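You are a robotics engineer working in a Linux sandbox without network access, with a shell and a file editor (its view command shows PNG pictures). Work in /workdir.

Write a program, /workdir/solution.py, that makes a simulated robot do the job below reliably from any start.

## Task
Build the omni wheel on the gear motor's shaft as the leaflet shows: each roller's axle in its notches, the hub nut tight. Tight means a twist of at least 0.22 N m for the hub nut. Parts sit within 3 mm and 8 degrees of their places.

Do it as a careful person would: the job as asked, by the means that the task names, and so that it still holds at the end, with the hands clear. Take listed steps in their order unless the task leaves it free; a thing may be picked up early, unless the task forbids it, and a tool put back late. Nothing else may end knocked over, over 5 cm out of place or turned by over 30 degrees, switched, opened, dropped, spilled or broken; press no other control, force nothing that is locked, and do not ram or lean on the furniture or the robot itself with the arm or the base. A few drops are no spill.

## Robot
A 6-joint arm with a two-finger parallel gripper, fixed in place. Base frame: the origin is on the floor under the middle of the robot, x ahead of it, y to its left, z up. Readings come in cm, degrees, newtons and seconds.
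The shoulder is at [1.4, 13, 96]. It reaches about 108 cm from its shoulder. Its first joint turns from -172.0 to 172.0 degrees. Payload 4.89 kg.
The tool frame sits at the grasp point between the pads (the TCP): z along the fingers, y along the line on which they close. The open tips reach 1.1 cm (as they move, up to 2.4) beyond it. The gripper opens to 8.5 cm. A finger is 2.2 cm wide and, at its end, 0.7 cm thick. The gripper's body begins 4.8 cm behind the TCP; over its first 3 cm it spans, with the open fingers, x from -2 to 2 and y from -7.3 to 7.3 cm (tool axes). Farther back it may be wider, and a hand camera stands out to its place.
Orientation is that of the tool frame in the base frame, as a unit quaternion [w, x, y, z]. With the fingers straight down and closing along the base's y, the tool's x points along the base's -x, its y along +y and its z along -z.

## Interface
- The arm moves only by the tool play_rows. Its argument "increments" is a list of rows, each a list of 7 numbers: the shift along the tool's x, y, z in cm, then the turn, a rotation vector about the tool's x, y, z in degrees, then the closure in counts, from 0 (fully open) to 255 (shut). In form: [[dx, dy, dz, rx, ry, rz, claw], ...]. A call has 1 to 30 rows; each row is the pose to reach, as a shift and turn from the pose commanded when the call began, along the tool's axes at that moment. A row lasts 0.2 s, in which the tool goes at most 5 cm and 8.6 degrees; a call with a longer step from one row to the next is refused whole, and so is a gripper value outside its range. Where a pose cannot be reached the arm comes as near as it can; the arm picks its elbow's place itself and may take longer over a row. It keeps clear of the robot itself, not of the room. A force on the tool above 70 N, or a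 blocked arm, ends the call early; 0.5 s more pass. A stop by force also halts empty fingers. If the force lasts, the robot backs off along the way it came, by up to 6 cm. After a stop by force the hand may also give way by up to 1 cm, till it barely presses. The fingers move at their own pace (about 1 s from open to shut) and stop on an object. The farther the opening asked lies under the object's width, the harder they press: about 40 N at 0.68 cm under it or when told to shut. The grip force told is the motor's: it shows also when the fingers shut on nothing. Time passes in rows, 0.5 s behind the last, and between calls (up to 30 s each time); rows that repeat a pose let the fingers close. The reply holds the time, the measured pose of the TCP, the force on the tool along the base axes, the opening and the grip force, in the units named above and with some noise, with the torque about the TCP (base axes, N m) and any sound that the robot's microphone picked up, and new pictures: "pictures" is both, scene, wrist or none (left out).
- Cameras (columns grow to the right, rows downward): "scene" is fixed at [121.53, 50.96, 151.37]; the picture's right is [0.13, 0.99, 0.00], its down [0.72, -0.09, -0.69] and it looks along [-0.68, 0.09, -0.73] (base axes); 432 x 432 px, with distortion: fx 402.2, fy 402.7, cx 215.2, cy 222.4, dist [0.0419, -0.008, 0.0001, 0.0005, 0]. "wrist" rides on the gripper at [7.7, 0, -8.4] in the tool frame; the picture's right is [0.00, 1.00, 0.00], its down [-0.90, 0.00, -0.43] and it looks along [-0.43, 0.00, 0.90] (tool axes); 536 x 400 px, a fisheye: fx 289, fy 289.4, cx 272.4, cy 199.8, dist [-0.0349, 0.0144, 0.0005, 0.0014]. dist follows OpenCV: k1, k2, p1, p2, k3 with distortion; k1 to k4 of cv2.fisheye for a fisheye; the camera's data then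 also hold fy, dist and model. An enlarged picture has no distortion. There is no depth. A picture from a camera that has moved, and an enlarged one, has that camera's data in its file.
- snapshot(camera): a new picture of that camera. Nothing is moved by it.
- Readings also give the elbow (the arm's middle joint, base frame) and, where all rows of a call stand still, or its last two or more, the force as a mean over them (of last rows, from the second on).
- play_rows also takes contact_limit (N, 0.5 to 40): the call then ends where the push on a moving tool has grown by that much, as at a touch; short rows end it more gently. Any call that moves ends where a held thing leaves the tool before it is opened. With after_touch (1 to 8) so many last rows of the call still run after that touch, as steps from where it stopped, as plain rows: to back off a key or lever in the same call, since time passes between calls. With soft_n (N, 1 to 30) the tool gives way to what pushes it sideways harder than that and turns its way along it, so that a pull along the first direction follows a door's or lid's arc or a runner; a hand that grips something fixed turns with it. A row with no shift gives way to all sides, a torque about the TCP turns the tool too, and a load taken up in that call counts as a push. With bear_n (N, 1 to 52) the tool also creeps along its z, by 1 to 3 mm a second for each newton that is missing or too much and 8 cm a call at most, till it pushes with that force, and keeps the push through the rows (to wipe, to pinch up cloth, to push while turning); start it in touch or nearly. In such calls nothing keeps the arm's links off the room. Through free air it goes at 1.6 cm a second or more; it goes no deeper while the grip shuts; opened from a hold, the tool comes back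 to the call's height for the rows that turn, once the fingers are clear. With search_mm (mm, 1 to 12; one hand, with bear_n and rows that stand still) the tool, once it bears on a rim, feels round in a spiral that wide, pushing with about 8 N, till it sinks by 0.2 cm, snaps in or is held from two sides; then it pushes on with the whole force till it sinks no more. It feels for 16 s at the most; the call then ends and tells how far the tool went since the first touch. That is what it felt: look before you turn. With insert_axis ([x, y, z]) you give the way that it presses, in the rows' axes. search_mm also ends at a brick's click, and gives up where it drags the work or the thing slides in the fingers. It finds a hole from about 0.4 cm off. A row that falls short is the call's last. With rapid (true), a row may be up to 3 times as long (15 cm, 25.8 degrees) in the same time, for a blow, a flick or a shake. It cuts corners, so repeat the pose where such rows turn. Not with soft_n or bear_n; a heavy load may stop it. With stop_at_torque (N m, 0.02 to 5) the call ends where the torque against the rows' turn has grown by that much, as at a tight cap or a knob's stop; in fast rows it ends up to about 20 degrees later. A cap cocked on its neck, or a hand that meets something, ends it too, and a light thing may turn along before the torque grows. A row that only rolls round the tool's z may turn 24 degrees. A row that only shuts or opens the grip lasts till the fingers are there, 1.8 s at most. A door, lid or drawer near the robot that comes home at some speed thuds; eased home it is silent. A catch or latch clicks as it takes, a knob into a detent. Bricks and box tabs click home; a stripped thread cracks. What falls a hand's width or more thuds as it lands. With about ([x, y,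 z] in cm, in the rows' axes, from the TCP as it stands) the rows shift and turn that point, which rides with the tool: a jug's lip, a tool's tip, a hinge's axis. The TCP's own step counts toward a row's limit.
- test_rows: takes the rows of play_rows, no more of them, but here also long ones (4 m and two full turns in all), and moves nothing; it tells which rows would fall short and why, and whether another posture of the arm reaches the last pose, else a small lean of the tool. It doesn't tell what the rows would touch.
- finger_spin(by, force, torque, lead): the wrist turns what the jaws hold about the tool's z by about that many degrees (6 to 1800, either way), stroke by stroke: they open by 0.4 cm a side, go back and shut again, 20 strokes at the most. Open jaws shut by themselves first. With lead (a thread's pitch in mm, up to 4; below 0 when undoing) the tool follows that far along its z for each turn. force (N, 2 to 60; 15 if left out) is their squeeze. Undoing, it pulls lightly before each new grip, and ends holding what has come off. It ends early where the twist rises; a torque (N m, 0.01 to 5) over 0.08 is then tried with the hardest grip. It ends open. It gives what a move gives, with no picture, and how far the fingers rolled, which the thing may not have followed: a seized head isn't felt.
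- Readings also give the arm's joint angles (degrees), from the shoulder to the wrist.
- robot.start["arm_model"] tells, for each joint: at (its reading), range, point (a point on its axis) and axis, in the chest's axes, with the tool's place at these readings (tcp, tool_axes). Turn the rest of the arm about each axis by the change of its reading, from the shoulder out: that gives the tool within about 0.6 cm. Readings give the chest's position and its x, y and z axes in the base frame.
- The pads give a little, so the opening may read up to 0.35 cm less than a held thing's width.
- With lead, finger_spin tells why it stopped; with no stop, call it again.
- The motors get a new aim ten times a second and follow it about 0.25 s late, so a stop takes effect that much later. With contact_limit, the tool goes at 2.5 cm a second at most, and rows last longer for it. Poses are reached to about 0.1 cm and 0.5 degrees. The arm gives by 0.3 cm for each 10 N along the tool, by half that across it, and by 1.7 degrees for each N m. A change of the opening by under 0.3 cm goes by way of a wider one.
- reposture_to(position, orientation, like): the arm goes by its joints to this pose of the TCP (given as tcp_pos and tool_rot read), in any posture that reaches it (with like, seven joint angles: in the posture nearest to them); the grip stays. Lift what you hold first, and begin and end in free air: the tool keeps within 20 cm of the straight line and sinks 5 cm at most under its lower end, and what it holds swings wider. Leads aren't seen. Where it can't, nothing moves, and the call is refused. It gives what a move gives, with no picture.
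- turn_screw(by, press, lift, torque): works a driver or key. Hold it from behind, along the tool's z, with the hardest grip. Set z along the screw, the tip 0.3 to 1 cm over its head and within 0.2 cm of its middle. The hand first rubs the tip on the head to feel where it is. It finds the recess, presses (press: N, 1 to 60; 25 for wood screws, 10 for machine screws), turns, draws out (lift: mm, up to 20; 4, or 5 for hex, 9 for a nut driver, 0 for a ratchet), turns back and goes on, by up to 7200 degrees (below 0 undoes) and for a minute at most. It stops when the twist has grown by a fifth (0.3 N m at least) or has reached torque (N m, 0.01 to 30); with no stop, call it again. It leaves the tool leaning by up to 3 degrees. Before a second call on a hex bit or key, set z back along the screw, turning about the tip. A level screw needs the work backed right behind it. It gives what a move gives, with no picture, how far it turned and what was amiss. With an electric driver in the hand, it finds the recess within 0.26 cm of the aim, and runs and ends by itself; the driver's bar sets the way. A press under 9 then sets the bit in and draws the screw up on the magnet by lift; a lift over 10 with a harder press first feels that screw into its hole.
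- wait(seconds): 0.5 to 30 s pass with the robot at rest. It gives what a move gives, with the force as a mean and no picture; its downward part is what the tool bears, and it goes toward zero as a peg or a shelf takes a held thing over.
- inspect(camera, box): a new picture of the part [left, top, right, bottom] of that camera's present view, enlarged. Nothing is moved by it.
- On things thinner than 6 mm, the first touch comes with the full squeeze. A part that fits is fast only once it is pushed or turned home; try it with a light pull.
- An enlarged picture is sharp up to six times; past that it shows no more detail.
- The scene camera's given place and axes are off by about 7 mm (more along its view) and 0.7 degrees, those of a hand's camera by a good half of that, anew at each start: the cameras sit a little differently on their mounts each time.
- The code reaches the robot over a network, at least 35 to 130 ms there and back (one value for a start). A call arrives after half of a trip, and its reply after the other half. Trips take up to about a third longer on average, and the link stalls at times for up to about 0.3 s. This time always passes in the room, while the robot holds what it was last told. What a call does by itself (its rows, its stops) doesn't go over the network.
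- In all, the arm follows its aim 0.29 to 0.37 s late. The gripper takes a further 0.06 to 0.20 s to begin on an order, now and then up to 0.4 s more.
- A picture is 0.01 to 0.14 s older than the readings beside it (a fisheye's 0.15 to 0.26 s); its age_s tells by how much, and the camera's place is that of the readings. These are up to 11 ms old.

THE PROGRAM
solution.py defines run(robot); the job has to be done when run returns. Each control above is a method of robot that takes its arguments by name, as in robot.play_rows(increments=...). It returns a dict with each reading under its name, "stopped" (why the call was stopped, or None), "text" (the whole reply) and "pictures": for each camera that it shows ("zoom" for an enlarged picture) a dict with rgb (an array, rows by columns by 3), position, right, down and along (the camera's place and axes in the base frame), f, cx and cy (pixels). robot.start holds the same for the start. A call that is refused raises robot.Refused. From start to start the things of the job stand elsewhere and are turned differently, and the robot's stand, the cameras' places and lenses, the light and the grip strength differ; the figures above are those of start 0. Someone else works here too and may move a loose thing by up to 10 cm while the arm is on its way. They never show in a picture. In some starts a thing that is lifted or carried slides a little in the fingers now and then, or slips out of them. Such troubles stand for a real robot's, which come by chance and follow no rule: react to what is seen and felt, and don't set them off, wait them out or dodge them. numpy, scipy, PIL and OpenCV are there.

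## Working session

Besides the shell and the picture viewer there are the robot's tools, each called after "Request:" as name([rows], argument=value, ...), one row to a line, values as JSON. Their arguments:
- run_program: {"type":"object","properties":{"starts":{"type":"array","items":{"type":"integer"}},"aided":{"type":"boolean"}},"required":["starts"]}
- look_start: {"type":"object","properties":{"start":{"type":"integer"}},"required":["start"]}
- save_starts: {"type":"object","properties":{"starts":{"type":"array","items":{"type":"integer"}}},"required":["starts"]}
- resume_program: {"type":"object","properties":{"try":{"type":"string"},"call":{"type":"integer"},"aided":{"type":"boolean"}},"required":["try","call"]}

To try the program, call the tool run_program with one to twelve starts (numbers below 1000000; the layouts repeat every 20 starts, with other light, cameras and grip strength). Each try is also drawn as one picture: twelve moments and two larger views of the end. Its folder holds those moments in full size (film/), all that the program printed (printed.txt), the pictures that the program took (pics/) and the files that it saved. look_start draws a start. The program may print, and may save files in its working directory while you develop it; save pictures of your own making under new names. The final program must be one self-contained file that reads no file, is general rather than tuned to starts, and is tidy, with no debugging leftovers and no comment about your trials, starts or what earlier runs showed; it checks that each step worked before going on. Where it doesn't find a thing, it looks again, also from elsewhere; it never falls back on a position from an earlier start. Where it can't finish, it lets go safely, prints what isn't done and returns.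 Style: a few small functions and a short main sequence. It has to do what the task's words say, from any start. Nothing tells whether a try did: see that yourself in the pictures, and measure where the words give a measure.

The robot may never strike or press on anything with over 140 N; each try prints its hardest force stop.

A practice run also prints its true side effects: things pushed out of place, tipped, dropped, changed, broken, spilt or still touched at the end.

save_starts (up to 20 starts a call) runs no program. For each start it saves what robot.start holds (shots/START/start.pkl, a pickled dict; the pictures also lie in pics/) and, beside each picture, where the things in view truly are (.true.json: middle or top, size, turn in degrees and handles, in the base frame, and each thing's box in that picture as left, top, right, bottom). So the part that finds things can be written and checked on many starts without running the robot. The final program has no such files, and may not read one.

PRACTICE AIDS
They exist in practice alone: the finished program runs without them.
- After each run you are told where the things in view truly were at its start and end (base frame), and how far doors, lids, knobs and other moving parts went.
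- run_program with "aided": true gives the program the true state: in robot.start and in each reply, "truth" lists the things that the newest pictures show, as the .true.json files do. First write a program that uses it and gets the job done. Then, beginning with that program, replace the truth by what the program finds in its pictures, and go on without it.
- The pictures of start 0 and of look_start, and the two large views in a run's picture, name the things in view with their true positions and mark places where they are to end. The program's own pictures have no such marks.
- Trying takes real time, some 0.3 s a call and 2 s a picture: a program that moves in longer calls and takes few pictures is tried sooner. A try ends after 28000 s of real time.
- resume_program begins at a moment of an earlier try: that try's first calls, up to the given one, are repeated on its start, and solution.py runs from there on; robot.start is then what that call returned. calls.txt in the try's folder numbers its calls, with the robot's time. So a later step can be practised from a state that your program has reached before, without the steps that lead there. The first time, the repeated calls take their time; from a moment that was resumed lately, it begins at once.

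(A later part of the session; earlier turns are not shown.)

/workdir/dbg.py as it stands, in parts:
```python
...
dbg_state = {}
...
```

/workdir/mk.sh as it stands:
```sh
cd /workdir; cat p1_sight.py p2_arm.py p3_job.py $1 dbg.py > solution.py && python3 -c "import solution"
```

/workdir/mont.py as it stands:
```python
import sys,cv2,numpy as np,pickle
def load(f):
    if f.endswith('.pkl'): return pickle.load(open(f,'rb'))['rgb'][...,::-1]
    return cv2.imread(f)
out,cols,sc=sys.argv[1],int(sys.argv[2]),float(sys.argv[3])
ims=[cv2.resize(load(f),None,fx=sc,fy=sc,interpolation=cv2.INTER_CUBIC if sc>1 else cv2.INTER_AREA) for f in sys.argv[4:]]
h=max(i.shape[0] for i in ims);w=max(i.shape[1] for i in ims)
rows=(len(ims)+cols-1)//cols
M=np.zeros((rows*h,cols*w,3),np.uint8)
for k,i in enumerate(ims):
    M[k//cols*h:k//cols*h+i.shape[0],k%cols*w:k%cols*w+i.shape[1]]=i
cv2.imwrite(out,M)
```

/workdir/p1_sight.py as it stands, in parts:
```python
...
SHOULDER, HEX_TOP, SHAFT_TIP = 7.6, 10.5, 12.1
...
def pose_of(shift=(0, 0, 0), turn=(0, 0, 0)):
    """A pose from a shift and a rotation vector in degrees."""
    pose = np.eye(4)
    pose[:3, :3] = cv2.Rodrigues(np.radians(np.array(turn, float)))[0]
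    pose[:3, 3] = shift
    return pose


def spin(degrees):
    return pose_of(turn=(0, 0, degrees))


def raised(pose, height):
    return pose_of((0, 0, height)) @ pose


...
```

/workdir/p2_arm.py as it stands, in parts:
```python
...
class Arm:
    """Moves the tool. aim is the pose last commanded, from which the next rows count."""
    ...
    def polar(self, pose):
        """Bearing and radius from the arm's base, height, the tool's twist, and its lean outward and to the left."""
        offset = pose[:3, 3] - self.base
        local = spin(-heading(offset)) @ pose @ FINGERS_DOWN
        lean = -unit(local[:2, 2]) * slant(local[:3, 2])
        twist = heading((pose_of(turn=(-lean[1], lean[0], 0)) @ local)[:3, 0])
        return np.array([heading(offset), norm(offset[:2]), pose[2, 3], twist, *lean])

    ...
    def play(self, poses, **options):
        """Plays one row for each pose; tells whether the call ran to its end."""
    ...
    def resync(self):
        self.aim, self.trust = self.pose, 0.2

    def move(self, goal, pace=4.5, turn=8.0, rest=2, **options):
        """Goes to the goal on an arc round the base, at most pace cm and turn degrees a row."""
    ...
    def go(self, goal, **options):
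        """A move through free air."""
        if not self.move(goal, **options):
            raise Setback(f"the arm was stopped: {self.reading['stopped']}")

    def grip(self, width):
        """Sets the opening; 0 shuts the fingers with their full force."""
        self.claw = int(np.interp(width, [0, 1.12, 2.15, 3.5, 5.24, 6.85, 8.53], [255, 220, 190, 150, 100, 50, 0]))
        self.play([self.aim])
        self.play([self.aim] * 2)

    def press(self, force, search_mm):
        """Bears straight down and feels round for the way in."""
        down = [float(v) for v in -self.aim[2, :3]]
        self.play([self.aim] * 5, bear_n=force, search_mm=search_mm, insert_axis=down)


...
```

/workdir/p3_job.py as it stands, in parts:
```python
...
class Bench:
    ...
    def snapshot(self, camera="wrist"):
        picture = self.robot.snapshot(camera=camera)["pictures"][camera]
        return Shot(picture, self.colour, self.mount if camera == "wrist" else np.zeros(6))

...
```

```bash
cd /workdir && grep -v "truth err\|seated? roller\|^[a-z_ ]*:" runs/009_start0/printed.txt | cut -c1-200 | sed 's/the force on the tool changed by as much as was asked.*got//' | head -120; D=runs/009_start0/dbg; ls $D | tail -8; python3 mont.py v/a.png 2 1 $(ls $D/*hold.jpg | tail -3) $(ls runs/009_start0/pics/*zoom.png | tail -2) runs/003_start0/n2.pkl
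```

```text
STEP calibrate None
cal [36.44 71.14 74.00 | 22.4 0.0 0.0] 0.97 [-0.02 -0.02 -0.   -0.21  0.19  0.09]
cal [36.94 71.12 74.02 | 22.3 0.0 0.0] 0.96 [-0.5   0.14  0.07 -0.22  0.2   0.16]
cal [36.94 71.12 73.95 | 22.4 0.0 0.0] 0.96 [-0.53  0.12  0.14 -0.19  0.25  0.12]
cal [36.94 71.12 73.95 | 22.4 0.0 0.0] 0.85 [-0.5   0.12  0.14 -0.19  0.2   0.1 ]
cal [36.95 71.12 73.96 | 22.3 0.0 0.0] 0.85 [-0.5   0.14  0.14 -0.17  0.19  0.1 ]
STEP find_motor 16
survey {'motor': 1, 'hub': 1, 'cover': 1, 'roller': 7, 'nut': 1}
plate [52.97 66.83 73.96 | -0.2 0.0 0.0] 0.73
hex 30.19 [54.91 81.69]
STEP clear_motor 35
locate roller [56.66 74.07 75.11 | 48.2 0.6 -0.0] 1.0
grasp 0.28 [0.00 0.38 1.79 | 0.0 0.0 -12.0] 3.8 0.74
close [56.63 74.02 75.23 | 48.2 0.2 0.0] 1.0
   t=75 ['contact_limit'] stopped: None F [-0.8, 0.3, 0.4] miss [-0.10 -0.03 0.01 | 0.1 -0.2 0.1]
gripped 2.74 [-0.10 -0.03 0.00 | 0.1 -0.2 0.1]
hold [0.04 -0.01 0.03 | -0.3 0.2 -0.0] 0.78
   t=87 ['contact_limit'] stopped: stopped in row 7:  F [-0.2, 1.3, 0.
aside [30.45 81.87 75.26 | 65.4 0.0 0.0] [0.04 -0.00 0.06 | -0.3 0.3 0.1]
locate roller [52.48 59.07 75.09 | 121.0 1.7 0.0] 1.0
grasp 1.09 [0.28 0.41 1.94 | -2.1 9.8 -12.2] 3.8 0.54
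close [52.48 59.05 75.15 | 121.1 1.6 0.0] 0.98
   t=112 ['contact_limit'] stopped: None F [0.3, -0.3, 0.5] miss [0.07 -0.03 0.05 | 0.1 0.1 0.2]
gripped 2.74 [0.07 -0.04 0.05 | 0.1 -0.2 -0.2]
hold [-0.04 -0.04 0.12 | 0.0 -2.0 -0.0] 0.82
   t=123 ['contact_limit'] stopped: stopped in row 7:  F [0.4, 0.5, 1.
aside [30.20 60.37 75.26 | 136.6 0.0 0.0] [0.04 -0.13 0.05 | -0.1 -0.3 -0.1]
STEP mount_hub 80
locate hub [36.94 71.11 73.95 | 22.3 0.1 -0.1] 0.97
grasp 0.01 [0.00 0.00 3.85 | 60.0 0.0 0.0] 4.0 5.36
close [36.95 71.11 73.95 | 22.3 0.0 0.0] 0.96
   t=147 ['contact_limit'] stopped: None F [0.4, 0.3, -0.6] miss [0.07 -0.09 -0.02 | 0.2 0.2 0.1]
gripped 2.61 [0.07 -0.09 -0.03 | -0.4 0.1 0.1]
hold [0.04 -0.07 -0.04 | 0.1 -0.2 0.2] 0.66
   t=162 ['contact_limit'] stopped: stopped in row 11:  F [-1.1, -1.4,
down [0.04 0.02 2.60 | 0.4 -0.1 0.1]
   t=171 ['bear_n', 'search_mm', 'insert_axis'] stopped: stopped in row 5: it sank and bears again, or is held from two sides; the commanded pose is now the measured one F [-0.2, 1.7, -0.6] miss [0.07
pressed [0.01 -0.02 -0.02 | -0.1 -0.0 0.5]
seated? hub [0.01 -0.01 -0.04 | -0.1 0.1 0.2] 0.96
STEP mount_rollers 111
seated? hub [0.00 -0.00 0.02 | -0.0 -0.0 -0.2] 0.96
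locate roller [30.10 60.40 75.06 | 135.6 3.4 0.0] 1.0
grasp 0.14 [0.00 0.00 1.40 | 0.0 0.0 0.0] 3.8 0.57
close [30.10 60.34 75.22 | 136.4 1.3 0.0] 1.0
   t=209 ['contact_limit'] stopped: None F [0.3, -0.5, -0.2] miss [-0.03 0.06 0.05 | 0.1 0.0 0.1]
gripped 2.62 [-0.03 0.06 0.03 | 0.1 0.0 0.1]
hold [0.02 0.08 0.02 | -0.2 -1.1 0.0] 0.78
   t=224 ['contact_limit'] stopped: stopped in row 9:  F [0.4, -0.4, 1
down [-0.01 0.03 -0.16 | 0.1 -0.0 -0.0]
seated? hub [0.00 0.03 0.03 | -0.1 -0.6 0.7] 0.96
locate roller [30.20 82.06 75.08 | 65.2 1.8 0.0] 1.0
grasp 2.47 [-1.05 -0.43 2.02 | -4.3 -19.5 12.7] 3.8 0.41
close [30.18 81.98 75.31 | 65.3 1.1 -0.0] 0.96
   t=253 ['contact_limit'] stopped: None F [-0.7, 0.0, 0.1] miss [-0.01 -0.17 0.02 | -0.2 -0.2 -0.1]
gripped 2.71 [-0.01 -0.16 0.00 | -0.2 -0.2 -0.1]
hold [-0.06 -0.13 0.06 | 0.1 0.3 0.0] 0.84
   t=263 ['contact_limit'] stopped: stopped in row 7:  F [0.5, 0.9, 1.
aside [21.95 83.37 75.26 | 71.1 0.0 0.0] [-0.08 -0.14 0.11 | 0.1 0.1 0.1]
locate roller [22.30 83.35 75.08 | 71.0 1.7 0.0] 1.0
grasp 0.0 [0.00 0.00 1.40 | 0.0 0.0 0.0] 3.8 6.52
close [22.29 83.31 75.24 | 70.9 -2.4 -0.0] 1.0
   t=285 ['contact_limit'] stopped: None F [-0.5, -0.6, 0.0] miss [0.06 -0.05 -0.01 | -0.2 -0.1 -0.1]
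gripped 2.63 [0.06 -0.05 -0.02 | -0.2 -0.1 -0.1]
hold [-0.01 -0.02 0.03 | 0.1 2.8 0.0] 0.83
   t=301 ['contact_limit'] stopped: stopped in row 11:  F [-0.1, 0.1, 
down [0.03 -0.01 -0.06 | 0.2 -0.2 0.2]
seated? hub [0.02 -0.01 -0.03 | -0.4 -0.3 -0.6] 0.95
locate roller [85.27 51.35 75.07 | 143.7 -3.6 0.0] 1.0
grasp 3.55 [0.00 0.40 1.21 | -90.0 -20.0 0.0] 6.8 0.45
close [85.20 51.31 75.23 | 143.2 -1.6 0.0] 0.92
   t=330 ['contact_limit'] stopped: None F [0.4, -0.8, 0.2] miss [-0.11 0.01 0.17 | 0.0 -0.1 -0.2]
gripped 5.8 [-0.11 0.00 0.15 | 0.0 -0.1 -0.2]
hold [0.02 -0.08 -0.02 | 0.3 -0.2 -0.0] 0.88
   t=341 ['contact_limit'] stopped: stopped in row 7:  F [0.3, 0.2, -0
aside [72.95 54.37 75.26 | 149.8 0.0 0.0] [0.04 -0.02 0.04 | 0.1 -0.2 -0.1]
locate roller [73.33 55.09 75.16 | 150.1 -3.9 0.0] 1.0
grasp 2.46 [0.55 -0.00 2.03 | 180.0 -20.0 0.0] 3.8 0.39
close [73.34 55.06 75.27 | 148.9 0.3 0.0] 0.81
   t=365 ['contact_limit'] stopped: None F [0.3, 0.2, -0.1] miss [-0.00 0.05 -0.02 | 0.3 -0.0 -0.4]
gripped 2.68 [-0.00 0.06 -0.03 | 0.1 -0.1 -0.1]
hold [-0.02 -0.07 -0.00 | 0.4 -0.7 -0.0] 0.91
   t=374 ['contact_limit'] stopped: stopped in row 6:  F [0.8, 0.4, -0
aside [67.45 62.37 75.26 | 154.1 0.0 0.0] [0.09 -0.05 0.27 | 0.3 -0.3 -0.0]
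locate roller [67.41 62.46 75.14 | 155.3 -3.9 0.0] 1.0
grasp 1.5 [-0.50 0.38 1.79 | 180.0 0.0 12.0] 3.8 0.38
close [67.39 62.44 75.23 | 154.8 -2.4 0.0] 1.0
   t=400 ['contact_limit'] stopped: None F [0.7, -0.5, 0.2] miss [-0.01 0.02 0.08 | 0.1 0.1 -0.1]
gripped 2.7 [-0.01 0.03 0.06 | 0.1 0.1 -0.1]
hold [-0.02 -0.06 0.05 | -0.3 1.4 -0.0] 0.84
   t=414 ['contact_limit'] stopped: stopped in row 6:  F [-1.2, 0.1, -
down [-0.07 0.02 1.24 | -0.2 0.1 -0.2]
   t=432 ['bear_n', 'search_mm', 'insert_axis'] stopped: None F [1.8, 5.9, 6.2] miss [0.23 0.04 1.45 | -0.4 0.7 0.5]
pressed [0.21 -0.01 -0.20 | 0.1 -0.6 0.3]
seated? hub [-0.03 -0.00 0.01 | -1.4 0.7 -0.1] 0.95
locate roller [27.19 52.44 75.08 | 68.7 1.5 0.0] 1.0
grasp 0.95 [0.28 -0.41 1.94 | 2.1 9.8 12.2] 3.8 0.6
close [27.18 52.41 75.21 | 68.8 0.7 0.0] 1.0
   t=461 ['contact_limit'] stopped: None F [0.6, -0.2, 0.5] miss [-0.10 -0.07 0.07 | 0.1 -0.3 -0.1]
gripped 2.74 [-0.10 -0.08 0.05 | -0.0 -0.3 -0.1]
hold [-0.00 -0.09 0.09 | 1.1 3.3 0.0] 0.72
   t=477 ['contact_limit'] stopped: stopped in row 6:  F [-0.5, 0.6, 0
down [0.04 -0.13 1.06 | -0.1 -0.0 -0.3]
   t=495 ['bear_n', 'search_mm', 'insert_axis'] stopped: None F [0.2, 4.0, -0.7] miss [0.28 0.14 0.93 | -3.1 0.7 0.3]
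pressed [-0.36 0.00 0.17 | 3.0 0.7 -0.3]
seated? hub [0.00 -0.01 0.01 | 2.8 0.1 0.0] 0.95
locate roller [75.58 62.12 75.11 | 36.2 1.0 0.0] 0.95
grasp 3.13 [-0.05 0.00 2.03 | 0.0 -20.0 0.0] 3.8 0.35
close [75.53 62.04 75.33 | 36.1 2.0 0.0] 0.95
   t=528 ['contact_limit'] stopped: None F [-0.2, 0.8, 0.4] miss [-0.08 -0.01 0.04 | 0.2 0.1 -0.2]
gripped 2.64 [-0.09 -0.01 0.03 | 0.2 0.1 -0.2]
hold [0.01 0.01 -0.09 | 0.1 -1.5 -0.0] 0.84
   t=538 ['contact_limit'] stopped: stopped in row 8:  F [-0.2, 0.8, 0
aside [77.45 48.12 75.26 | 28.3 0.0 0.0] [0.10 0.02 0.00 | 0.0 -0.1 0.2]
locate roller [77.56 48.20 75.14 | 28.4 1.7 0.0] 1.0
grasp 2.12 [-1.05 -0.43 2.02 | -4.3 -19.5 12.7] 3.8 0.46
close [77.52 48.17 75.27 | 28.3 0.7 0.0] 0.96
   t=560 ['contact_limit'] stopped: None F [-0.3, -0.5, 0.2] miss [-0.03 -0.06 0.11 | 0.1 -0.0 -0.2]
gripped 2.74 [-0.04 -0.05 0.09 | 0.1 -0.1 -0.3]
hold [-0.10 -0.03 0.12 | -0.1 1.3 -0.0] 0.89
   t=570 ['contact_limit'] stopped: stopped in row 7:  F [0.9, 0.6, 1.
053_rollers.jpg
054_locate.jpg
055_close.jpg
056_hold.jpg
057_cover.jpg
058_locate.jpg
059_close.jpg
060_hold.jpg
```

View /workdir/v/a.png

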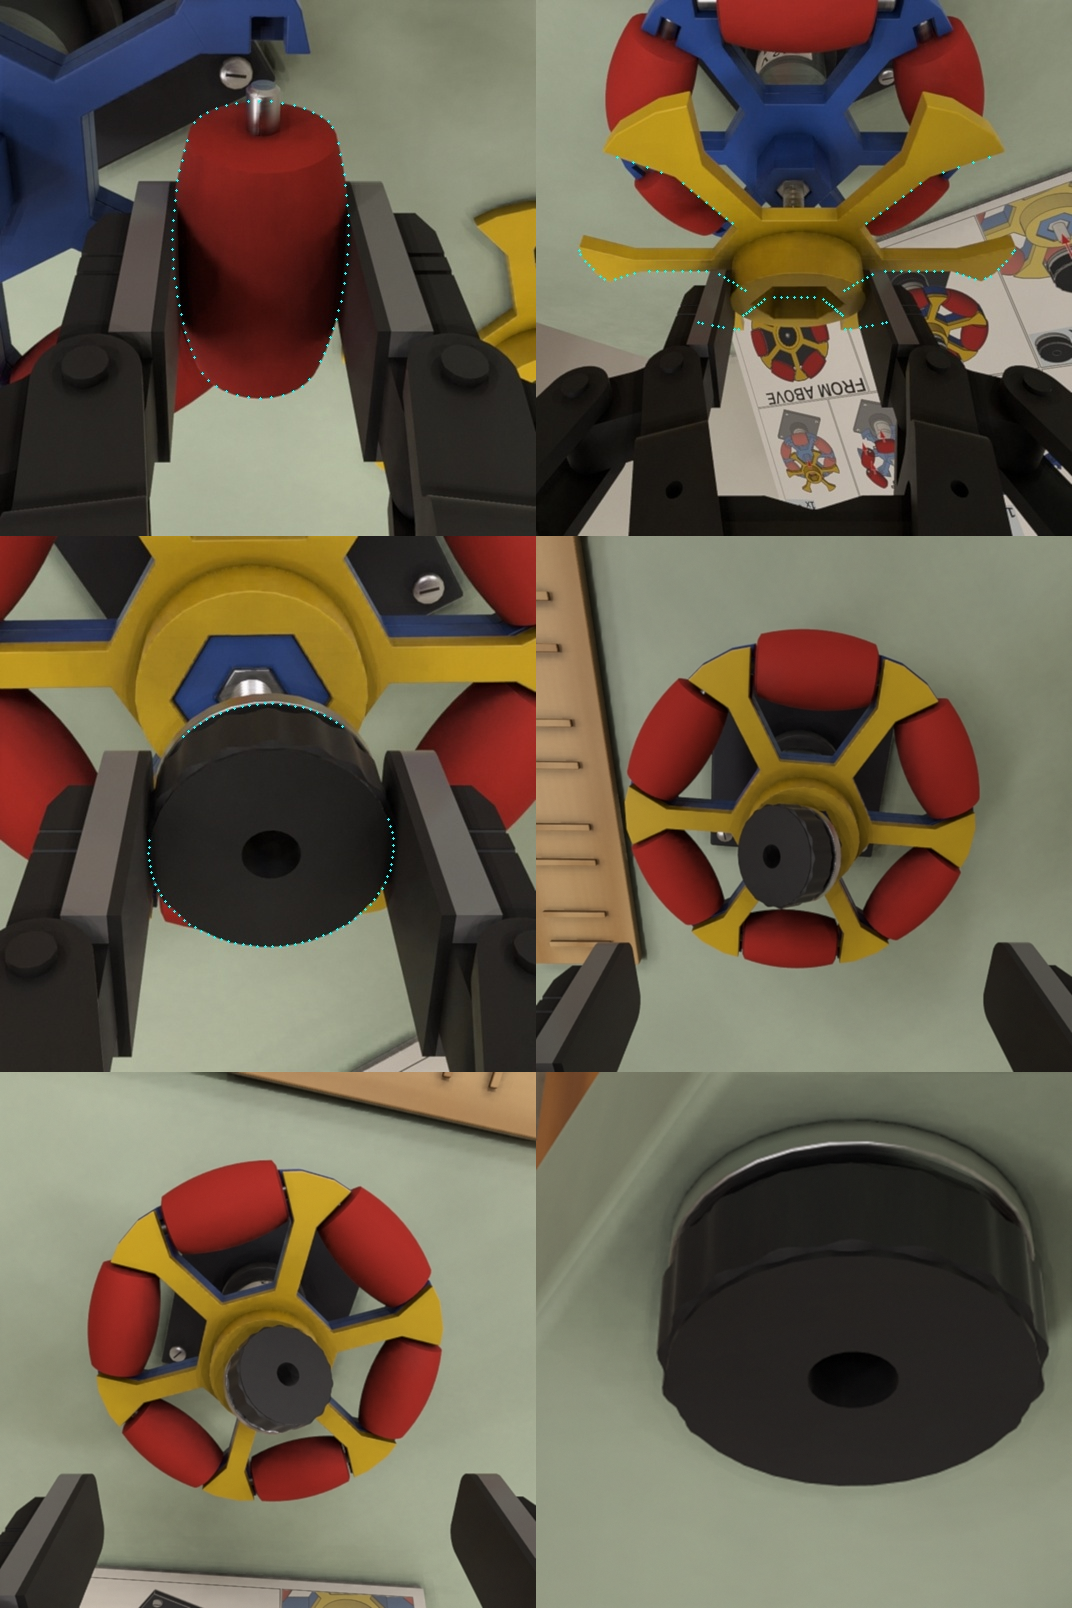

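```bash
cd /workdir
cat > x1.py <<'E'

def mkarm(robot):
    robot.start.setdefault('arm_model', {'point': [[6., 0, 0]]}); a = Arm(robot); a.claw = 255; return a
def show(tag, arm):
    r = arm.reading; print(tag, 't%.0f' % r['time_s'], r['tcp_pos'], np.round(arm.polar(arm.pose)[3:], 1), 'w', r['width'], 'F', r.get('mean force', r['ft_force']), 'T', r['wrist_torque'], r['stopped'], [l for l in r['text'].split('\n') if l.split(':')[0] not in ('time_s','tcp_pos','tool_rot','ft_force','mean force','wrist_torque','width','grip_force','joint angles','elbow','chest position','chest axes','stopped in row') and 'joints allow' not in l and not l.startswith('stopped in')], [ (t['centre'],t['tilt'],t['yaw']) for t in dbg_state.get('truth', []) if t['name']=='hub nut'])
def run(robot):
    arm = mkarm(robot); show('start', arm)
    arm.press(6, 3); show('pressed', arm)
    robot.snapshot(camera='wrist'); show('', arm)
    for k in range(2):
        arm.play([arm.aim @ spin(10 * i) for i in range(1, 13)], bear_n=6); show('turn', arm)
        robot.snapshot(camera='wrist'); show('', arm)
    arm.move(raised(arm.aim, 0.5), pace=0.1, contact_limit=4); show('pull', arm)
    for k in range(2):
        arm.reading = robot.finger_spin(by=900, torque=0.3, lead=1.25); arm.resync(); robot.snapshot(camera='wrist'); show('spin', arm)
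E
sh mk.sh x1.py
```

```text
(no output)
```

Request:
resume_program(try="009_start0", call=456, aided=true)

```text
start 0: the program ran to its end; ended at 889 s after 11 calls; force stops 0; side effects: none; picture: runs/010_start0/film.png
truly, at the start (base frame, cm): notched hub middle [37.0, 71.1, 75.5], turned -128.0 degrees; hub cover middle [72.7, 74.7, 74.9], turned -103.0 degrees; roller middle [52.5, 59.0, 75.3], turned -148.0 degrees; roller middle [43.8, 48.7, 76.1], turned -30.0 degrees; roller middle [27.2, 52.4, 75.3], turned -21.0 degrees; roller middle [75.6, 62.0, 75.3], turned -54.0 degrees; roller middle [56.6, 74.0, 75.3], turned -42.0 degrees; roller middle [85.2, 51.3, 75.3], turned 52.0 degrees; hub nut middle [72.1, 47.1, 74.8], turned -109.0 degrees
truly, at the end (base frame, cm): notched hub middle [53.0, 66.8, 83.1], turned -179.0 degrees; hub cover middle [53.0, 66.8, 83.8], turned -119.0 degrees; roller middle [47.0, 66.7, 82.4], turned -179.0 degrees; roller middle [55.9, 72.1, 82.4], turned -119.0 degrees; roller middle [50.1, 61.5, 82.4], turned 61.0 degrees; roller middle [59.0, 66.8, 82.4], turned 1.0 degrees; roller middle [49.9, 72.0, 82.4], turned -59.0 degrees; roller middle [56.0, 61.6, 82.4], turned 122.0 degrees; hub nut middle [53.0, 66.8, 85.6], turned 100.0 degrees; roller board middle [49.6, 52.2, 74.5], turned 4.0 degrees; leaflet middle [54.5, 98.1, 87.3], turned 10.0 degrees; laser scanner middle [19.5, 72.8, 75.9], turned 0.0 degrees; thumb nut middle [18.5, 63.8, 74.8], turned -90.0 degrees; thumb nut middle [18.5, 57.8, 74.8], turned -90.0 degrees; thumb nut middle [18.5, 51.8, 74.8], turned -90.0 degrees
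 [5.  1.1 0.6] w 3.6 F [-0.02, 1.21, 3.58] T [0.01, 0.0, 0.0] stopped in row 5: it sank and bears again, or is held from two sides; the commanded pose is now the measured one ['the tool went since the first touch: [-0.01, 0.16, -0.65]'] [([53.0, 66.8, 86.2], 0, -79.0)]
   t=749 ['bear_n'] stopped: None F [0.3, 1.8, 5.2] miss [0.06 0.03 0.05 | -0.1 -0.1 -0.1]
turn t749 [52.96, 66.79, 88.05] [-114.9    1.1    0.6] w 3.6 F [0.3, 1.8, 5.2] T [0.01, -0.1, 0.05] None [] [([53.0, 66.8, 86.2], 0, 160.0)]
 t749 [52.96, 66.79, 88.05] [-114.9    1.1    0.6] w 3.6 F [0.3, 1.8, 5.2] T [0.01, -0.1, 0.05] None [] [([53.0, 66.8, 86.2], 0, 160.0)]
   t=751 ['bear_n'] stopped: None F [0.5, 2.7, 5.5] miss [0.04 0.01 0.05 | -49.9 0.3 -0.3]
   SHORT time_s: 751.3 | tcp_pos: [53.0, 66.78, 88.0] | tool_rot: [-0.008, 0.907, 0.422, 0.009] | ft_force: [0.5, 2.7, 5.5] | wrist_torque: [-0.13, -0.32, 0.06] | width: 3.6 | grip_force: 40.3 | joint angles: [45.3, 49.9, 0.0, 57.0, 108.2, 89.5, 175.4] | elbow: [28.41, 23.36, 123.52] | out of reach, approached as far as the a
turn t751 [53.0, 66.78, 88.0] [175.    1.4   0.3] w 3.6 F [0.5, 2.7, 5.5] T [-0.13, -0.32, 0.06] None ['out of reach, approached as far as the arm can: row 8 (row 8: joint 6 at its end (1 is at the shoulder); short by 0.0 cm and 10.0 degrees)'] [([53.0, 66.8, 86.2], 0, 90.0)]
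 t751 [53.0, 66.78, 88.0] [175.    1.4   0.3] w 3.6 F [0.5, 2.7, 5.5] T [-0.13, -0.32, 0.06] None ['out of reach, approached as far as the arm can: row 8 (row 8: joint 6 at its end (1 is at the shoulder); short by 0.0 cm and 10.0 degrees)'] [([53.0, 66.8, 86.2], 0, 90.0)]
   t=753 ['contact_limit'] stopped: stopped in row 7: the force on the tool changed by as much as was asked; the commanded pose now lies on the row's line, as far along as the tool got F [-0.1, 1.4, -1.0] miss [-0.01 0.01 0.50 | 0.1 -0.1 0.0]
pull t753 [53.01, 66.78, 88.0] [174.9   1.3   0.3] w 3.6 F [-0.1, 1.4, -1.0] T [-0.03, -0.02, 0.0] stopped in row 7: the force on the tool changed by as much as was asked; the commanded pose now lies on the row's line, as far along as the tool got [] [([53.0, 66.8, 86.2], 0, 90.0)]
spin t820 [52.95, 66.75, 87.66] [-164.8    1.1   -0.5] w 5.3 F [-0.35, 0.18, -0.24] T [-0.03, 0.0, 0.01] None ['fingers rolled: 880.0', 'strokes: 6'] [([53.0, 66.8, 85.9], 0, -73.0)]
spin t889 [53.04, 66.83, 87.32] [-164.1    1.5   -0.6] w 5.27 F [-0.59, -0.97, -0.48] T [0.0, 0.0, 0.03] None ['fingers rolled: 900.0', 'strokes: 6'] [([53.0, 66.8, 85.6], 0, 100.0)]
```

```bash
cd /workdir && tail -3 runs/010_start0/calls.txt; python3 - <<'E'
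s=open('x1.py').read(); s=s[:s.index('def run')]
open('x0.py','w').write(s)
open('x1.py','w').write(s+'''def run(robot):
    arm = mkarm(robot); arm.claw = 100; show('start', arm)
    for k in range(3):
        arm.reading = robot.finger_spin(by=900, torque=0.3, lead=1.25); arm.resync(); robot.snapshot(camera='wrist'); show('spin', arm)
    arm.grip(0); show('shut', arm)
    a = arm.aim
    arm.play([a @ spin(i) for i in range(1, 20)] , stop_at_torque=0.3); show('twist', arm)
    arm.play([arm.aim] * 5); show('rest', arm)
    arm.grip(6); show('open', arm)
    arm.go(raised(arm.aim, 10)); top = arm.aim
    for lim in (2, 3, 4):
        for k in range(8):
            arm.go(top, pace=2, rest=3)
            arm.go(raised(top, -0.6) @ pose_of((.1, .1, 0), (1, 1, 1)), pace=0.5, turn=3)
            arm.move(raised(top, -3), pace=0.3, contact_limit=lim)
''')
E
sh mk.sh x1.py
```

```text
465 820.6 s snapshot
466 888.9 s finger_spin
467 888.9 s snapshot
```

Request:
resume_program(try="010_start0", call=467, aided=true)

```text
start 0: the program ran to its end; ended at 1112 s after 85 calls; force stops 0; side effects: none; picture: runs/011_start0/film.png
truly, at the start (base frame, cm): notched hub middle [37.0, 71.1, 75.5], turned -128.0 degrees; hub cover middle [72.7, 74.7, 74.9], turned -103.0 degrees; roller middle [52.5, 59.0, 75.3], turned -148.0 degrees; roller middle [43.8, 48.7, 76.1], turned -30.0 degrees; roller middle [27.2, 52.4, 75.3], turned -21.0 degrees; roller middle [75.6, 62.0, 75.3], turned -54.0 degrees; roller middle [56.6, 74.0, 75.3], turned -42.0 degrees; roller middle [85.2, 51.3, 75.3], turned 52.0 degrees; hub nut middle [72.1, 47.1, 74.8], turned -109.0 degrees
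truly, at the end (base frame, cm): notched hub middle [53.0, 66.8, 83.1], turned -179.0 degrees; hub cover middle [53.0, 66.8, 83.7], turned -119.0 degrees; roller middle [47.0, 66.7, 82.4], turned -179.0 degrees; roller middle [55.9, 72.1, 82.4], turned -119.0 degrees; roller middle [50.1, 61.5, 82.4], turned 61.0 degrees; roller middle [59.0, 66.8, 82.4], turned 1.0 degrees; roller middle [49.9, 72.0, 82.4], turned -59.0 degrees; roller middle [56.0, 61.6, 82.4], turned 122.0 degrees; hub nut middle [53.0, 66.8, 85.5], turned -112.0 degrees; roller board middle [49.6, 52.2, 74.5], turned 4.0 degrees; leaflet middle [54.5, 98.1, 87.3], turned 10.0 degrees; laser scanner middle [19.5, 72.8, 75.9], turned 0.0 degrees; thumb nut middle [18.5, 63.8, 74.8], turned -90.0 degrees; thumb nut middle [18.5, 57.8, 74.8], turned -90.0 degrees; thumb nut middle [18.5, 51.8, 74.8], turned -90.0 degrees
5] w 6.05 F [0.08, 0.07, -0.09] T [-0.01, 0.02, 0.0] None [] [([53.0, 66.8, 85.5], 0, -112.0)]
   t=968 ['contact_limit'] stopped: None F [1.4, 0.3, 0.6] miss [-0.04 -0.07 -0.09 | -0.2 -0.1 -0.1]
   t=974 ['contact_limit'] stopped: None F [1.3, -0.7, 0.1] miss [0.02 0.06 -0.06 | -0.4 -0.0 -0.0]
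   t=981 ['contact_limit'] stopped: None F [0.4, -0.9, 0.4] miss [-0.07 -0.02 -0.03 | 0.3 0.0 0.0]
   t=987 ['contact_limit'] stopped: None F [-0.3, 0.3, -0.1] miss [-0.04 -0.06 0.00 | 0.3 0.2 0.3]
   t=993 ['contact_limit'] stopped: None F [1.3, 0.5, -0.2] miss [-0.11 -0.02 -0.03 | -0.1 -0.1 0.1]
   t=999 ['contact_limit'] stopped: None F [-0.1, 0.1, 0.7] miss [0.02 0.01 -0.01 | -0.1 -0.1 0.1]
   t=1006 ['contact_limit'] stopped: None F [-0.1, -0.8, 0.4] miss [0.02 0.06 -0.04 | -0.0 0.0 0.1]
   t=1012 ['contact_limit'] stopped: None F [0.2, 0.8, 0.4] miss [0.02 0.02 0.01 | 0.1 0.2 0.2]
   t=1018 ['contact_limit'] stopped: None F [0.9, -0.5, -0.3] miss [-0.08 -0.04 0.03 | 0.1 0.3 0.1]
   t=1024 ['contact_limit'] stopped: None F [-0.5, 0.5, 0.7] miss [0.02 -0.04 -0.00 | 0.0 0.0 0.1]
   t=1030 ['contact_limit'] stopped: None F [-0.8, -0.3, -0.8] miss [0.01 -0.04 -0.04 | 0.0 0.0 -0.0]
   t=1037 ['contact_limit'] stopped: None F [-0.4, -0.4, -0.6] miss [-0.08 0.02 -0.02 | -0.0 0.0 0.1]
   t=1043 ['contact_limit'] stopped: None F [-0.6, -0.3, 0.0] miss [-0.04 -0.06 -0.01 | 0.0 0.2 0.1]
   t=1049 ['contact_limit'] stopped: None F [0.5, -0.4, 0.2] miss [-0.03 -0.03 -0.07 | -0.0 0.2 0.1]
   t=1055 ['contact_limit'] stopped: None F [-0.7, 0.1, 0.5] miss [0.00 -0.05 -0.10 | 0.1 0.3 0.1]
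   t=1062 ['contact_limit'] stopped: None F [-0.2, -0.9, 0.0] miss [0.01 -0.02 -0.06 | -0.0 0.1 0.3]
   t=1068 ['contact_limit'] stopped: None F [-1.7, -0.1, 0.1] miss [0.02 0.02 -0.08 | 0.2 -0.3 -0.0]
   t=1074 ['contact_limit'] stopped: None F [0.7, 0.9, 0.4] miss [0.07 -0.03 0.04 | 0.3 0.1 0.3]
   t=1080 ['contact_limit'] stopped: None F [-0.1, 0.2, 0.4] miss [0.04 -0.06 -0.10 | -0.2 -0.2 0.1]
   t=1087 ['contact_limit'] stopped: None F [-0.6, 0.0, 0.0] miss [0.03 -0.09 -0.11 | -0.2 -0.1 -0.1]
   t=1093 ['contact_limit'] stopped: None F [-0.4, -0.3, 0.3] miss [0.01 -0.01 -0.04 | -0.1 -0.1 0.1]
   t=1099 ['contact_limit'] stopped: None F [0.6, 0.1, -0.1] miss [-0.02 -0.01 -0.04 | -0.0 0.0 0.1]
   t=1106 ['contact_limit'] stopped: None F [0.5, 0.1, 0.3] miss [0.01 -0.07 -0.00 | 0.0 0.1 0.2]
   t=1112 ['contact_limit'] stopped: None F [-0.4, -0.1, -0.7] miss [0.09 -0.06 -0.07 | -0.2 -0.1 0.0]
```

```bash
cd /workdir && head -9 runs/011_start0/printed.txt | cut -c1-420; grep -n "down \|pressed\|^grasp\|^gripped" runs/009_start6/printed.txt runs/009_start0/printed.txt | cut -d/ -f3 | cut -c1-120; D=runs/009_start0/dbg; ls $D
```

```text
start t889 [53.04, 66.83, 87.33] [-164.1    1.5   -0.6] w 5.24 F [-0.2, 0.4, 0.5] T [-0.02, -0.01, -0.04] None ['taken'] []
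spin t926 [53.0, 66.8, 87.34] [-6.1  1.8 -0.6] w 5.13 F [-0.3, -0.01, 0.01] T [0.01, -0.01, 0.0] the twist at the wrist rose to the torque asked for ['fingers rolled: 181.0', 'strokes: 4', 'stopped: the twist at the wrist rose to the torque asked for'] [([53.0, 66.8, 85.5], 0, -109.0)]
spin t939 [53.0, 66.8, 87.37] [-7.2  1.7 -0.5] w 5.04 F [-0.08, 0.03, -0.13] T [0.02, -0.01, 0.04] the twist at the wrist rose to the torque asked for ['fingers rolled: 0.0', 'strokes: 2', 'stopped: the twist at the wrist rose to the torque asked for'] [([53.0, 66.8, 85.5], 0, -111.0)]
spin t952 [53.0, 66.82, 87.39] [-8.4  1.5 -0.5] w 5.04 F [0.04, -0.09, 0.06] T [0.0, -0.01, 0.02] the twist at the wrist rose to the torque asked for ['fingers rolled: 0.0', 'strokes: 2', 'stopped: the twist at the wrist rose to the torque asked for'] [([53.0, 66.8, 85.5], 0, -112.0)]
shut t955 [53.0, 66.81, 87.4] [-8.5  1.6 -0.5] w 3.34 F [-0.26, -0.1, 0.39] T [-0.05, -0.16, -0.01] None [] [([53.0, 66.8, 85.5], 0, -112.0)]
   t=956 ['stop_at_torque'] stopped: stopped in row 3: the torque grew by the amount asked; the commanded pose is now the measured one F [-0.9, -0.9, 0.4] miss [0.00 -0.01 -0.01 | -18.2 -0.0 -0.1]
twist t956 [53.0, 66.81, 87.4] [-9.2  1.6 -0.5] w 3.31 F [-0.9, -0.9, 0.4] T [-0.04, 0.01, -0.23] stopped in row 3: the torque grew by the amount asked; the commanded pose is now the measured one [] [([53.0, 66.8, 85.5], 0, -112.0)]
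rest t958 [53.0, 66.81, 87.4] [-8.8  1.6 -0.5] w 3.31 F [-0.21, -0.02, 0.22] T [-0.08, -0.11, -0.07] None [] [([53.0, 66.8, 85.5], 0, -112.0)]
open t960 [53.0, 66.81, 87.4] [-8.8  1.6 -0.5] w 6.05 F [0.08, 0.07, -0.09] T [-0.01, 0.02, 0.0] None [] [([53.0, 66.8, 85.5], 0, -112.0)]
printed.txt:15:grasp 0.99 [-0.28 -0.41 1.94 | -2.1 -9.8 12.2] 3.8 0.63
printed.txt:19:gripped 2.7 [-0.08 -0.06 -0.14 | 0.3 -0.2 0.1]
printed.txt:26:grasp 0.01 [0.00 0.00 1.40 | 0.0 0.0 0.0] 3.8 0.61
printed.txt:30:gripped 2.7 [-0.02 0.03 -0.09 | -0.1 -0.2 -0.1]
printed.txt:38:grasp 0.03 [0.00 0.00 3.85 | -60.0 0.0 0.0] 4.0 6.86
printed.txt:42:gripped 2.6 [-0.02 -0.08 0.16 | 0.2 0.2 -0.1]
printed.txt:46:down [-0.01 -0.00 -0.03 | -0.1 0.1 -0.0]
printed.txt:52:grasp 0.01 [0.00 0.00 1.40 | 0.0 0.0 0.0] 3.8 1.16
printed.txt:56:gripped 2.6 [-0.05 -0.01 0.02 | -0.2 -0.3 -0.1]
printed.txt:60:down [-0.11 -0.04 -0.17 | 0.2 0.0 0.3]
printed.txt:66:grasp 1.55 [-0.28 -0.41 1.94 | 177.9 9.8 -12.2] 3.8 0.59
printed.txt:70:gripped 2.74 [0.06 -0.08 -0.11 | 0.1 0.1 0.1]
printed.txt:74:down [0.06 -0.01 0.06 | 0.2 -0.1 0.1]
printed.txt:82:grasp 1.05 [0.00 -0.38 1.79 | 0.0 0.0 12.0] 3.8 0.36
printed.txt:86:gripped 2.71 [-0.15 -0.04 -0.04 | -0.2 0.0 0.1]
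printed.txt:90:down [0.01 0.05 -0.21 | 0.0 -0.0 0.1]
printed.txt:100:grasp 0.01 [0.00 0.00 1.40 | 0.0 0.0 0.0] 3.8 0.45
printed.txt:104:gripped 2.65 [0.05 -0.00 -0.17 | 0.3 0.0 0.1]
printed.txt:108:down [-0.06 -0.02 -0.20 | 0.0 -0.1 0.0]
printed.txt:120:grasp 5.42 [1.30 -0.43 2.02 | 6.8 29.3 13.8] 3.8 0.12
printed.txt:124:gripped 2.69 [0.10 0.02 0.13 | -0.1 -0.1 0.1]
printed.txt:131:grasp 0.01 [0.00 0.00 1.40 | 0.0 0.0 0.0] 3.8 0.66
printed.txt:135:gripped 2.64 [0.06 0.03 0.02 | -0.3 -0.0 -0.2]
printed.txt:139:down [-0.04 0.01 1.18 | 0.2 -0.0 -0.3]
printed.txt:141:pressed [0.10 -0.01 -0.15 | -0.3 0.1 -0.2]
printed.txt:155:grasp 1.01 [0.28 -0.41 1.94 | 2.1 9.8 12.2] 3.8 0.6
printed.txt:174:grasp 1.36 [-0.55 0.00 1.63 | 0.0 -20.0 0.0] 3.8 1.43
printed.txt:191:grasp 1.34 [-0.55 0.00 1.63 | 0.0 -20.0 0.0] 3.8 1.45
printed.txt:15:grasp 0.28 [0.00 0.38 1.79 | 0.0 0.0 -12.0] 3.8 0.74
printed.txt:19:gripped 2.74 [-0.10 -0.03 0.00 | 0.1 -0.2 0.1]
printed.txt:26:grasp 1.09 [0.28 0.41 1.94 | -2.1 9.8 -12.2] 3.8 0.54
printed.txt:30:gripped 2.74 [0.07 -0.04 0.05 | 0.1 -0.2 -0.2]
printed.txt:38:grasp 0.01 [0.00 0.00 3.85 | 60.0 0.0 0.0] 4.0 5.36
printed.txt:42:gripped 2.61 [0.07 -0.09 -0.03 | -0.4 0.1 0.1]
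printed.txt:46:down [0.04 0.02 2.60 | 0.4 -0.1 0.1]
printed.txt:48:pressed [0.01 -0.02 -0.02 | -0.1 -0.0 0.5]
printed.txt:54:grasp 0.14 [0.00 0.00 1.40 | 0.0 0.0 0.0] 3.8 0.57
printed.txt:58:gripped 2.62 [-0.03 0.06 0.03 | 0.1 0.0 0.1]
printed.txt:62:down [-0.01 0.03 -0.16 | 0.1 -0.0 -0.0]
printed.txt:68:grasp 2.47 [-1.05 -0.43 2.02 | -4.3 -19.5 12.7] 3.8 0.41
printed.txt:72:gripped 2.71 [-0.01 -0.16 0.00 | -0.2 -0.2 -0.1]
printed.txt:79:grasp 0.0 [0.00 0.00 1.40 | 0.0 0.0 0.0] 3.8 6.52
printed.txt:83:gripped 2.63 [0.06 -0.05 -0.02 | -0.2 -0.1 -0.1]
printed.txt:87:down [0.03 -0.01 -0.06 | 0.2 -0.2 0.2]
printed.txt:95:grasp 3.55 [0.00 0.40 1.21 | -90.0 -20.0 0.0] 6.8 0.45
printed.txt:99:gripped 5.8 [-0.11 0.00 0.15 | 0.0 -0.1 -0.2]
printed.txt:106:grasp 2.46 [0.55 -0.00 2.03 | 180.0 -20.0 0.0] 3.8 0.39
printed.txt:110:gripped 2.68 [-0.00 0.06 -0.03 | 0.1 -0.1 -0.1]
printed.txt:117:grasp 1.5 [-0.50 0.38 1.79 | 180.0 0.0 12.0] 3.8 0.38
printed.txt:121:gripped 2.7 [-0.01 0.03 0.06 | 0.1 0.1 -0.1]
printed.txt:125:down [-0.07 0.02 1.24 | -0.2 0.1 -0.2]
printed.txt:127:pressed [0.21 -0.01 -0.20 | 0.1 -0.6 0.3]
printed.txt:137:grasp 0.95 [0.28 -0.41 1.94 | 2.1 9.8 12.2] 3.8 0.6
printed.txt:141:gripped 2.74 [-0.10 -0.08 0.05 | -0.0 -0.3 -0.1]
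printed.txt:145:down [0.04 -0.13 1.06 | -0.1 -0.0 -0.3]
printed.txt:147:pressed [-0.36 0.00 0.17 | 3.0 0.7 -0.3]
printed.txt:159:grasp 3.13 [-0.05 0.00 2.03 | 0.0 -20.0 0.0] 3.8 0.35
printed.txt:163:gripped 2.64 [-0.09 -0.01 0.03 | 0.2 0.1 -0.2]
printed.txt:170:grasp 2.12 [-1.05 -0.43 2.02 | -4.3 -19.5 12.7] 3.8 0.46
printed.txt:174:gripped 2.74 [-0.04 -0.05 0.09 | 0.1 -0.1 -0.3]
printed.txt:181:grasp 0.28 [0.00 -0.38 1.79 | 0.0 0.0 12.0] 3.8 0.54
printed.txt:185:gripped 2.72 [0.01 -0.04 -0.02 | 0.1 -0.1 -0.1]
printed.txt:189:down [-0.02 -0.04 -0.15 | -0.0 -0.4 0.0]
printed.txt:203:grasp 0.48 [0.00 0.00 1.80 | 0.0 0.0 0.0] 3.8 0.77
printed.txt:207:gripped 2.66 [-0.02 -0.07 -0.06 | -0.1 -0.2 -0.1]
printed.txt:211:down [-0.02 0.04 -0.14 | 0.3 0.2 0.1]
printed.txt:228:grasp 3.78 [-0.62 -0.36 3.20 | 30.0 -30.0 0.0] 5.7 0.23
printed.txt:232:gripped 4.41 [-0.02 -0.01 -0.05 | -0.0 -0.2 -0.0]
printed.txt:236:down [0.01 -0.03 0.03 | -0.0 -0.2 0.1]
printed.txt:242:grasp 0.0 [0.00 0.00 2.62 | 30.0 0.0 0.0] 5.0 1.3
printed.txt:246:gripped 3.61 [-0.03 0.02 -0.07 | -0.0 0.2 0.1]
printed.txt:250:down [0.02 -0.07 -0.02 | -0.1 -0.2 0.0]
001_cal.jpg
002_chart.jpg
003_plate.jpg
004_locate.jpg
005_close.jpg
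006_hold.jpg
007_locate.jpg
008_close.jpg
009_hold.jpg
010_locate.jpg
011_close.jpg
012_hold.jpg
013_wheel.jpg
014_rollers.jpg
015_locate.jpg
016_close.jpg
017_hold.jpg
018_rollers.jpg
019_locate.jpg
020_close.jpg
021_hold.jpg
022_locate.jpg
023_close.jpg
024_hold.jpg
025_rollers.jpg
026_locate.jpg
027_close.jpg
028_hold.jpg
029_locate.jpg
030_close.jpg
031_hold.jpg
032_locate.jpg
033_close.jpg
034_hold.jpg
035_rollers.jpg
036_locate.jpg
037_close.jpg
038_hold.jpg
039_rollers.jpg
040_locate.jpg
041_close.jpg
042_hold.jpg
043_locate.jpg
044_close.jpg
045_hold.jpg
046_locate.jpg
047_close.jpg
048_hold.jpg
049_rollers.jpg
050_locate.jpg
051_close.jpg
052_hold.jpg
053_rollers.jpg
054_locate.jpg
055_close.jpg
056_hold.jpg
057_cover.jpg
058_locate.jpg
059_close.jpg
060_hold.jpg
```

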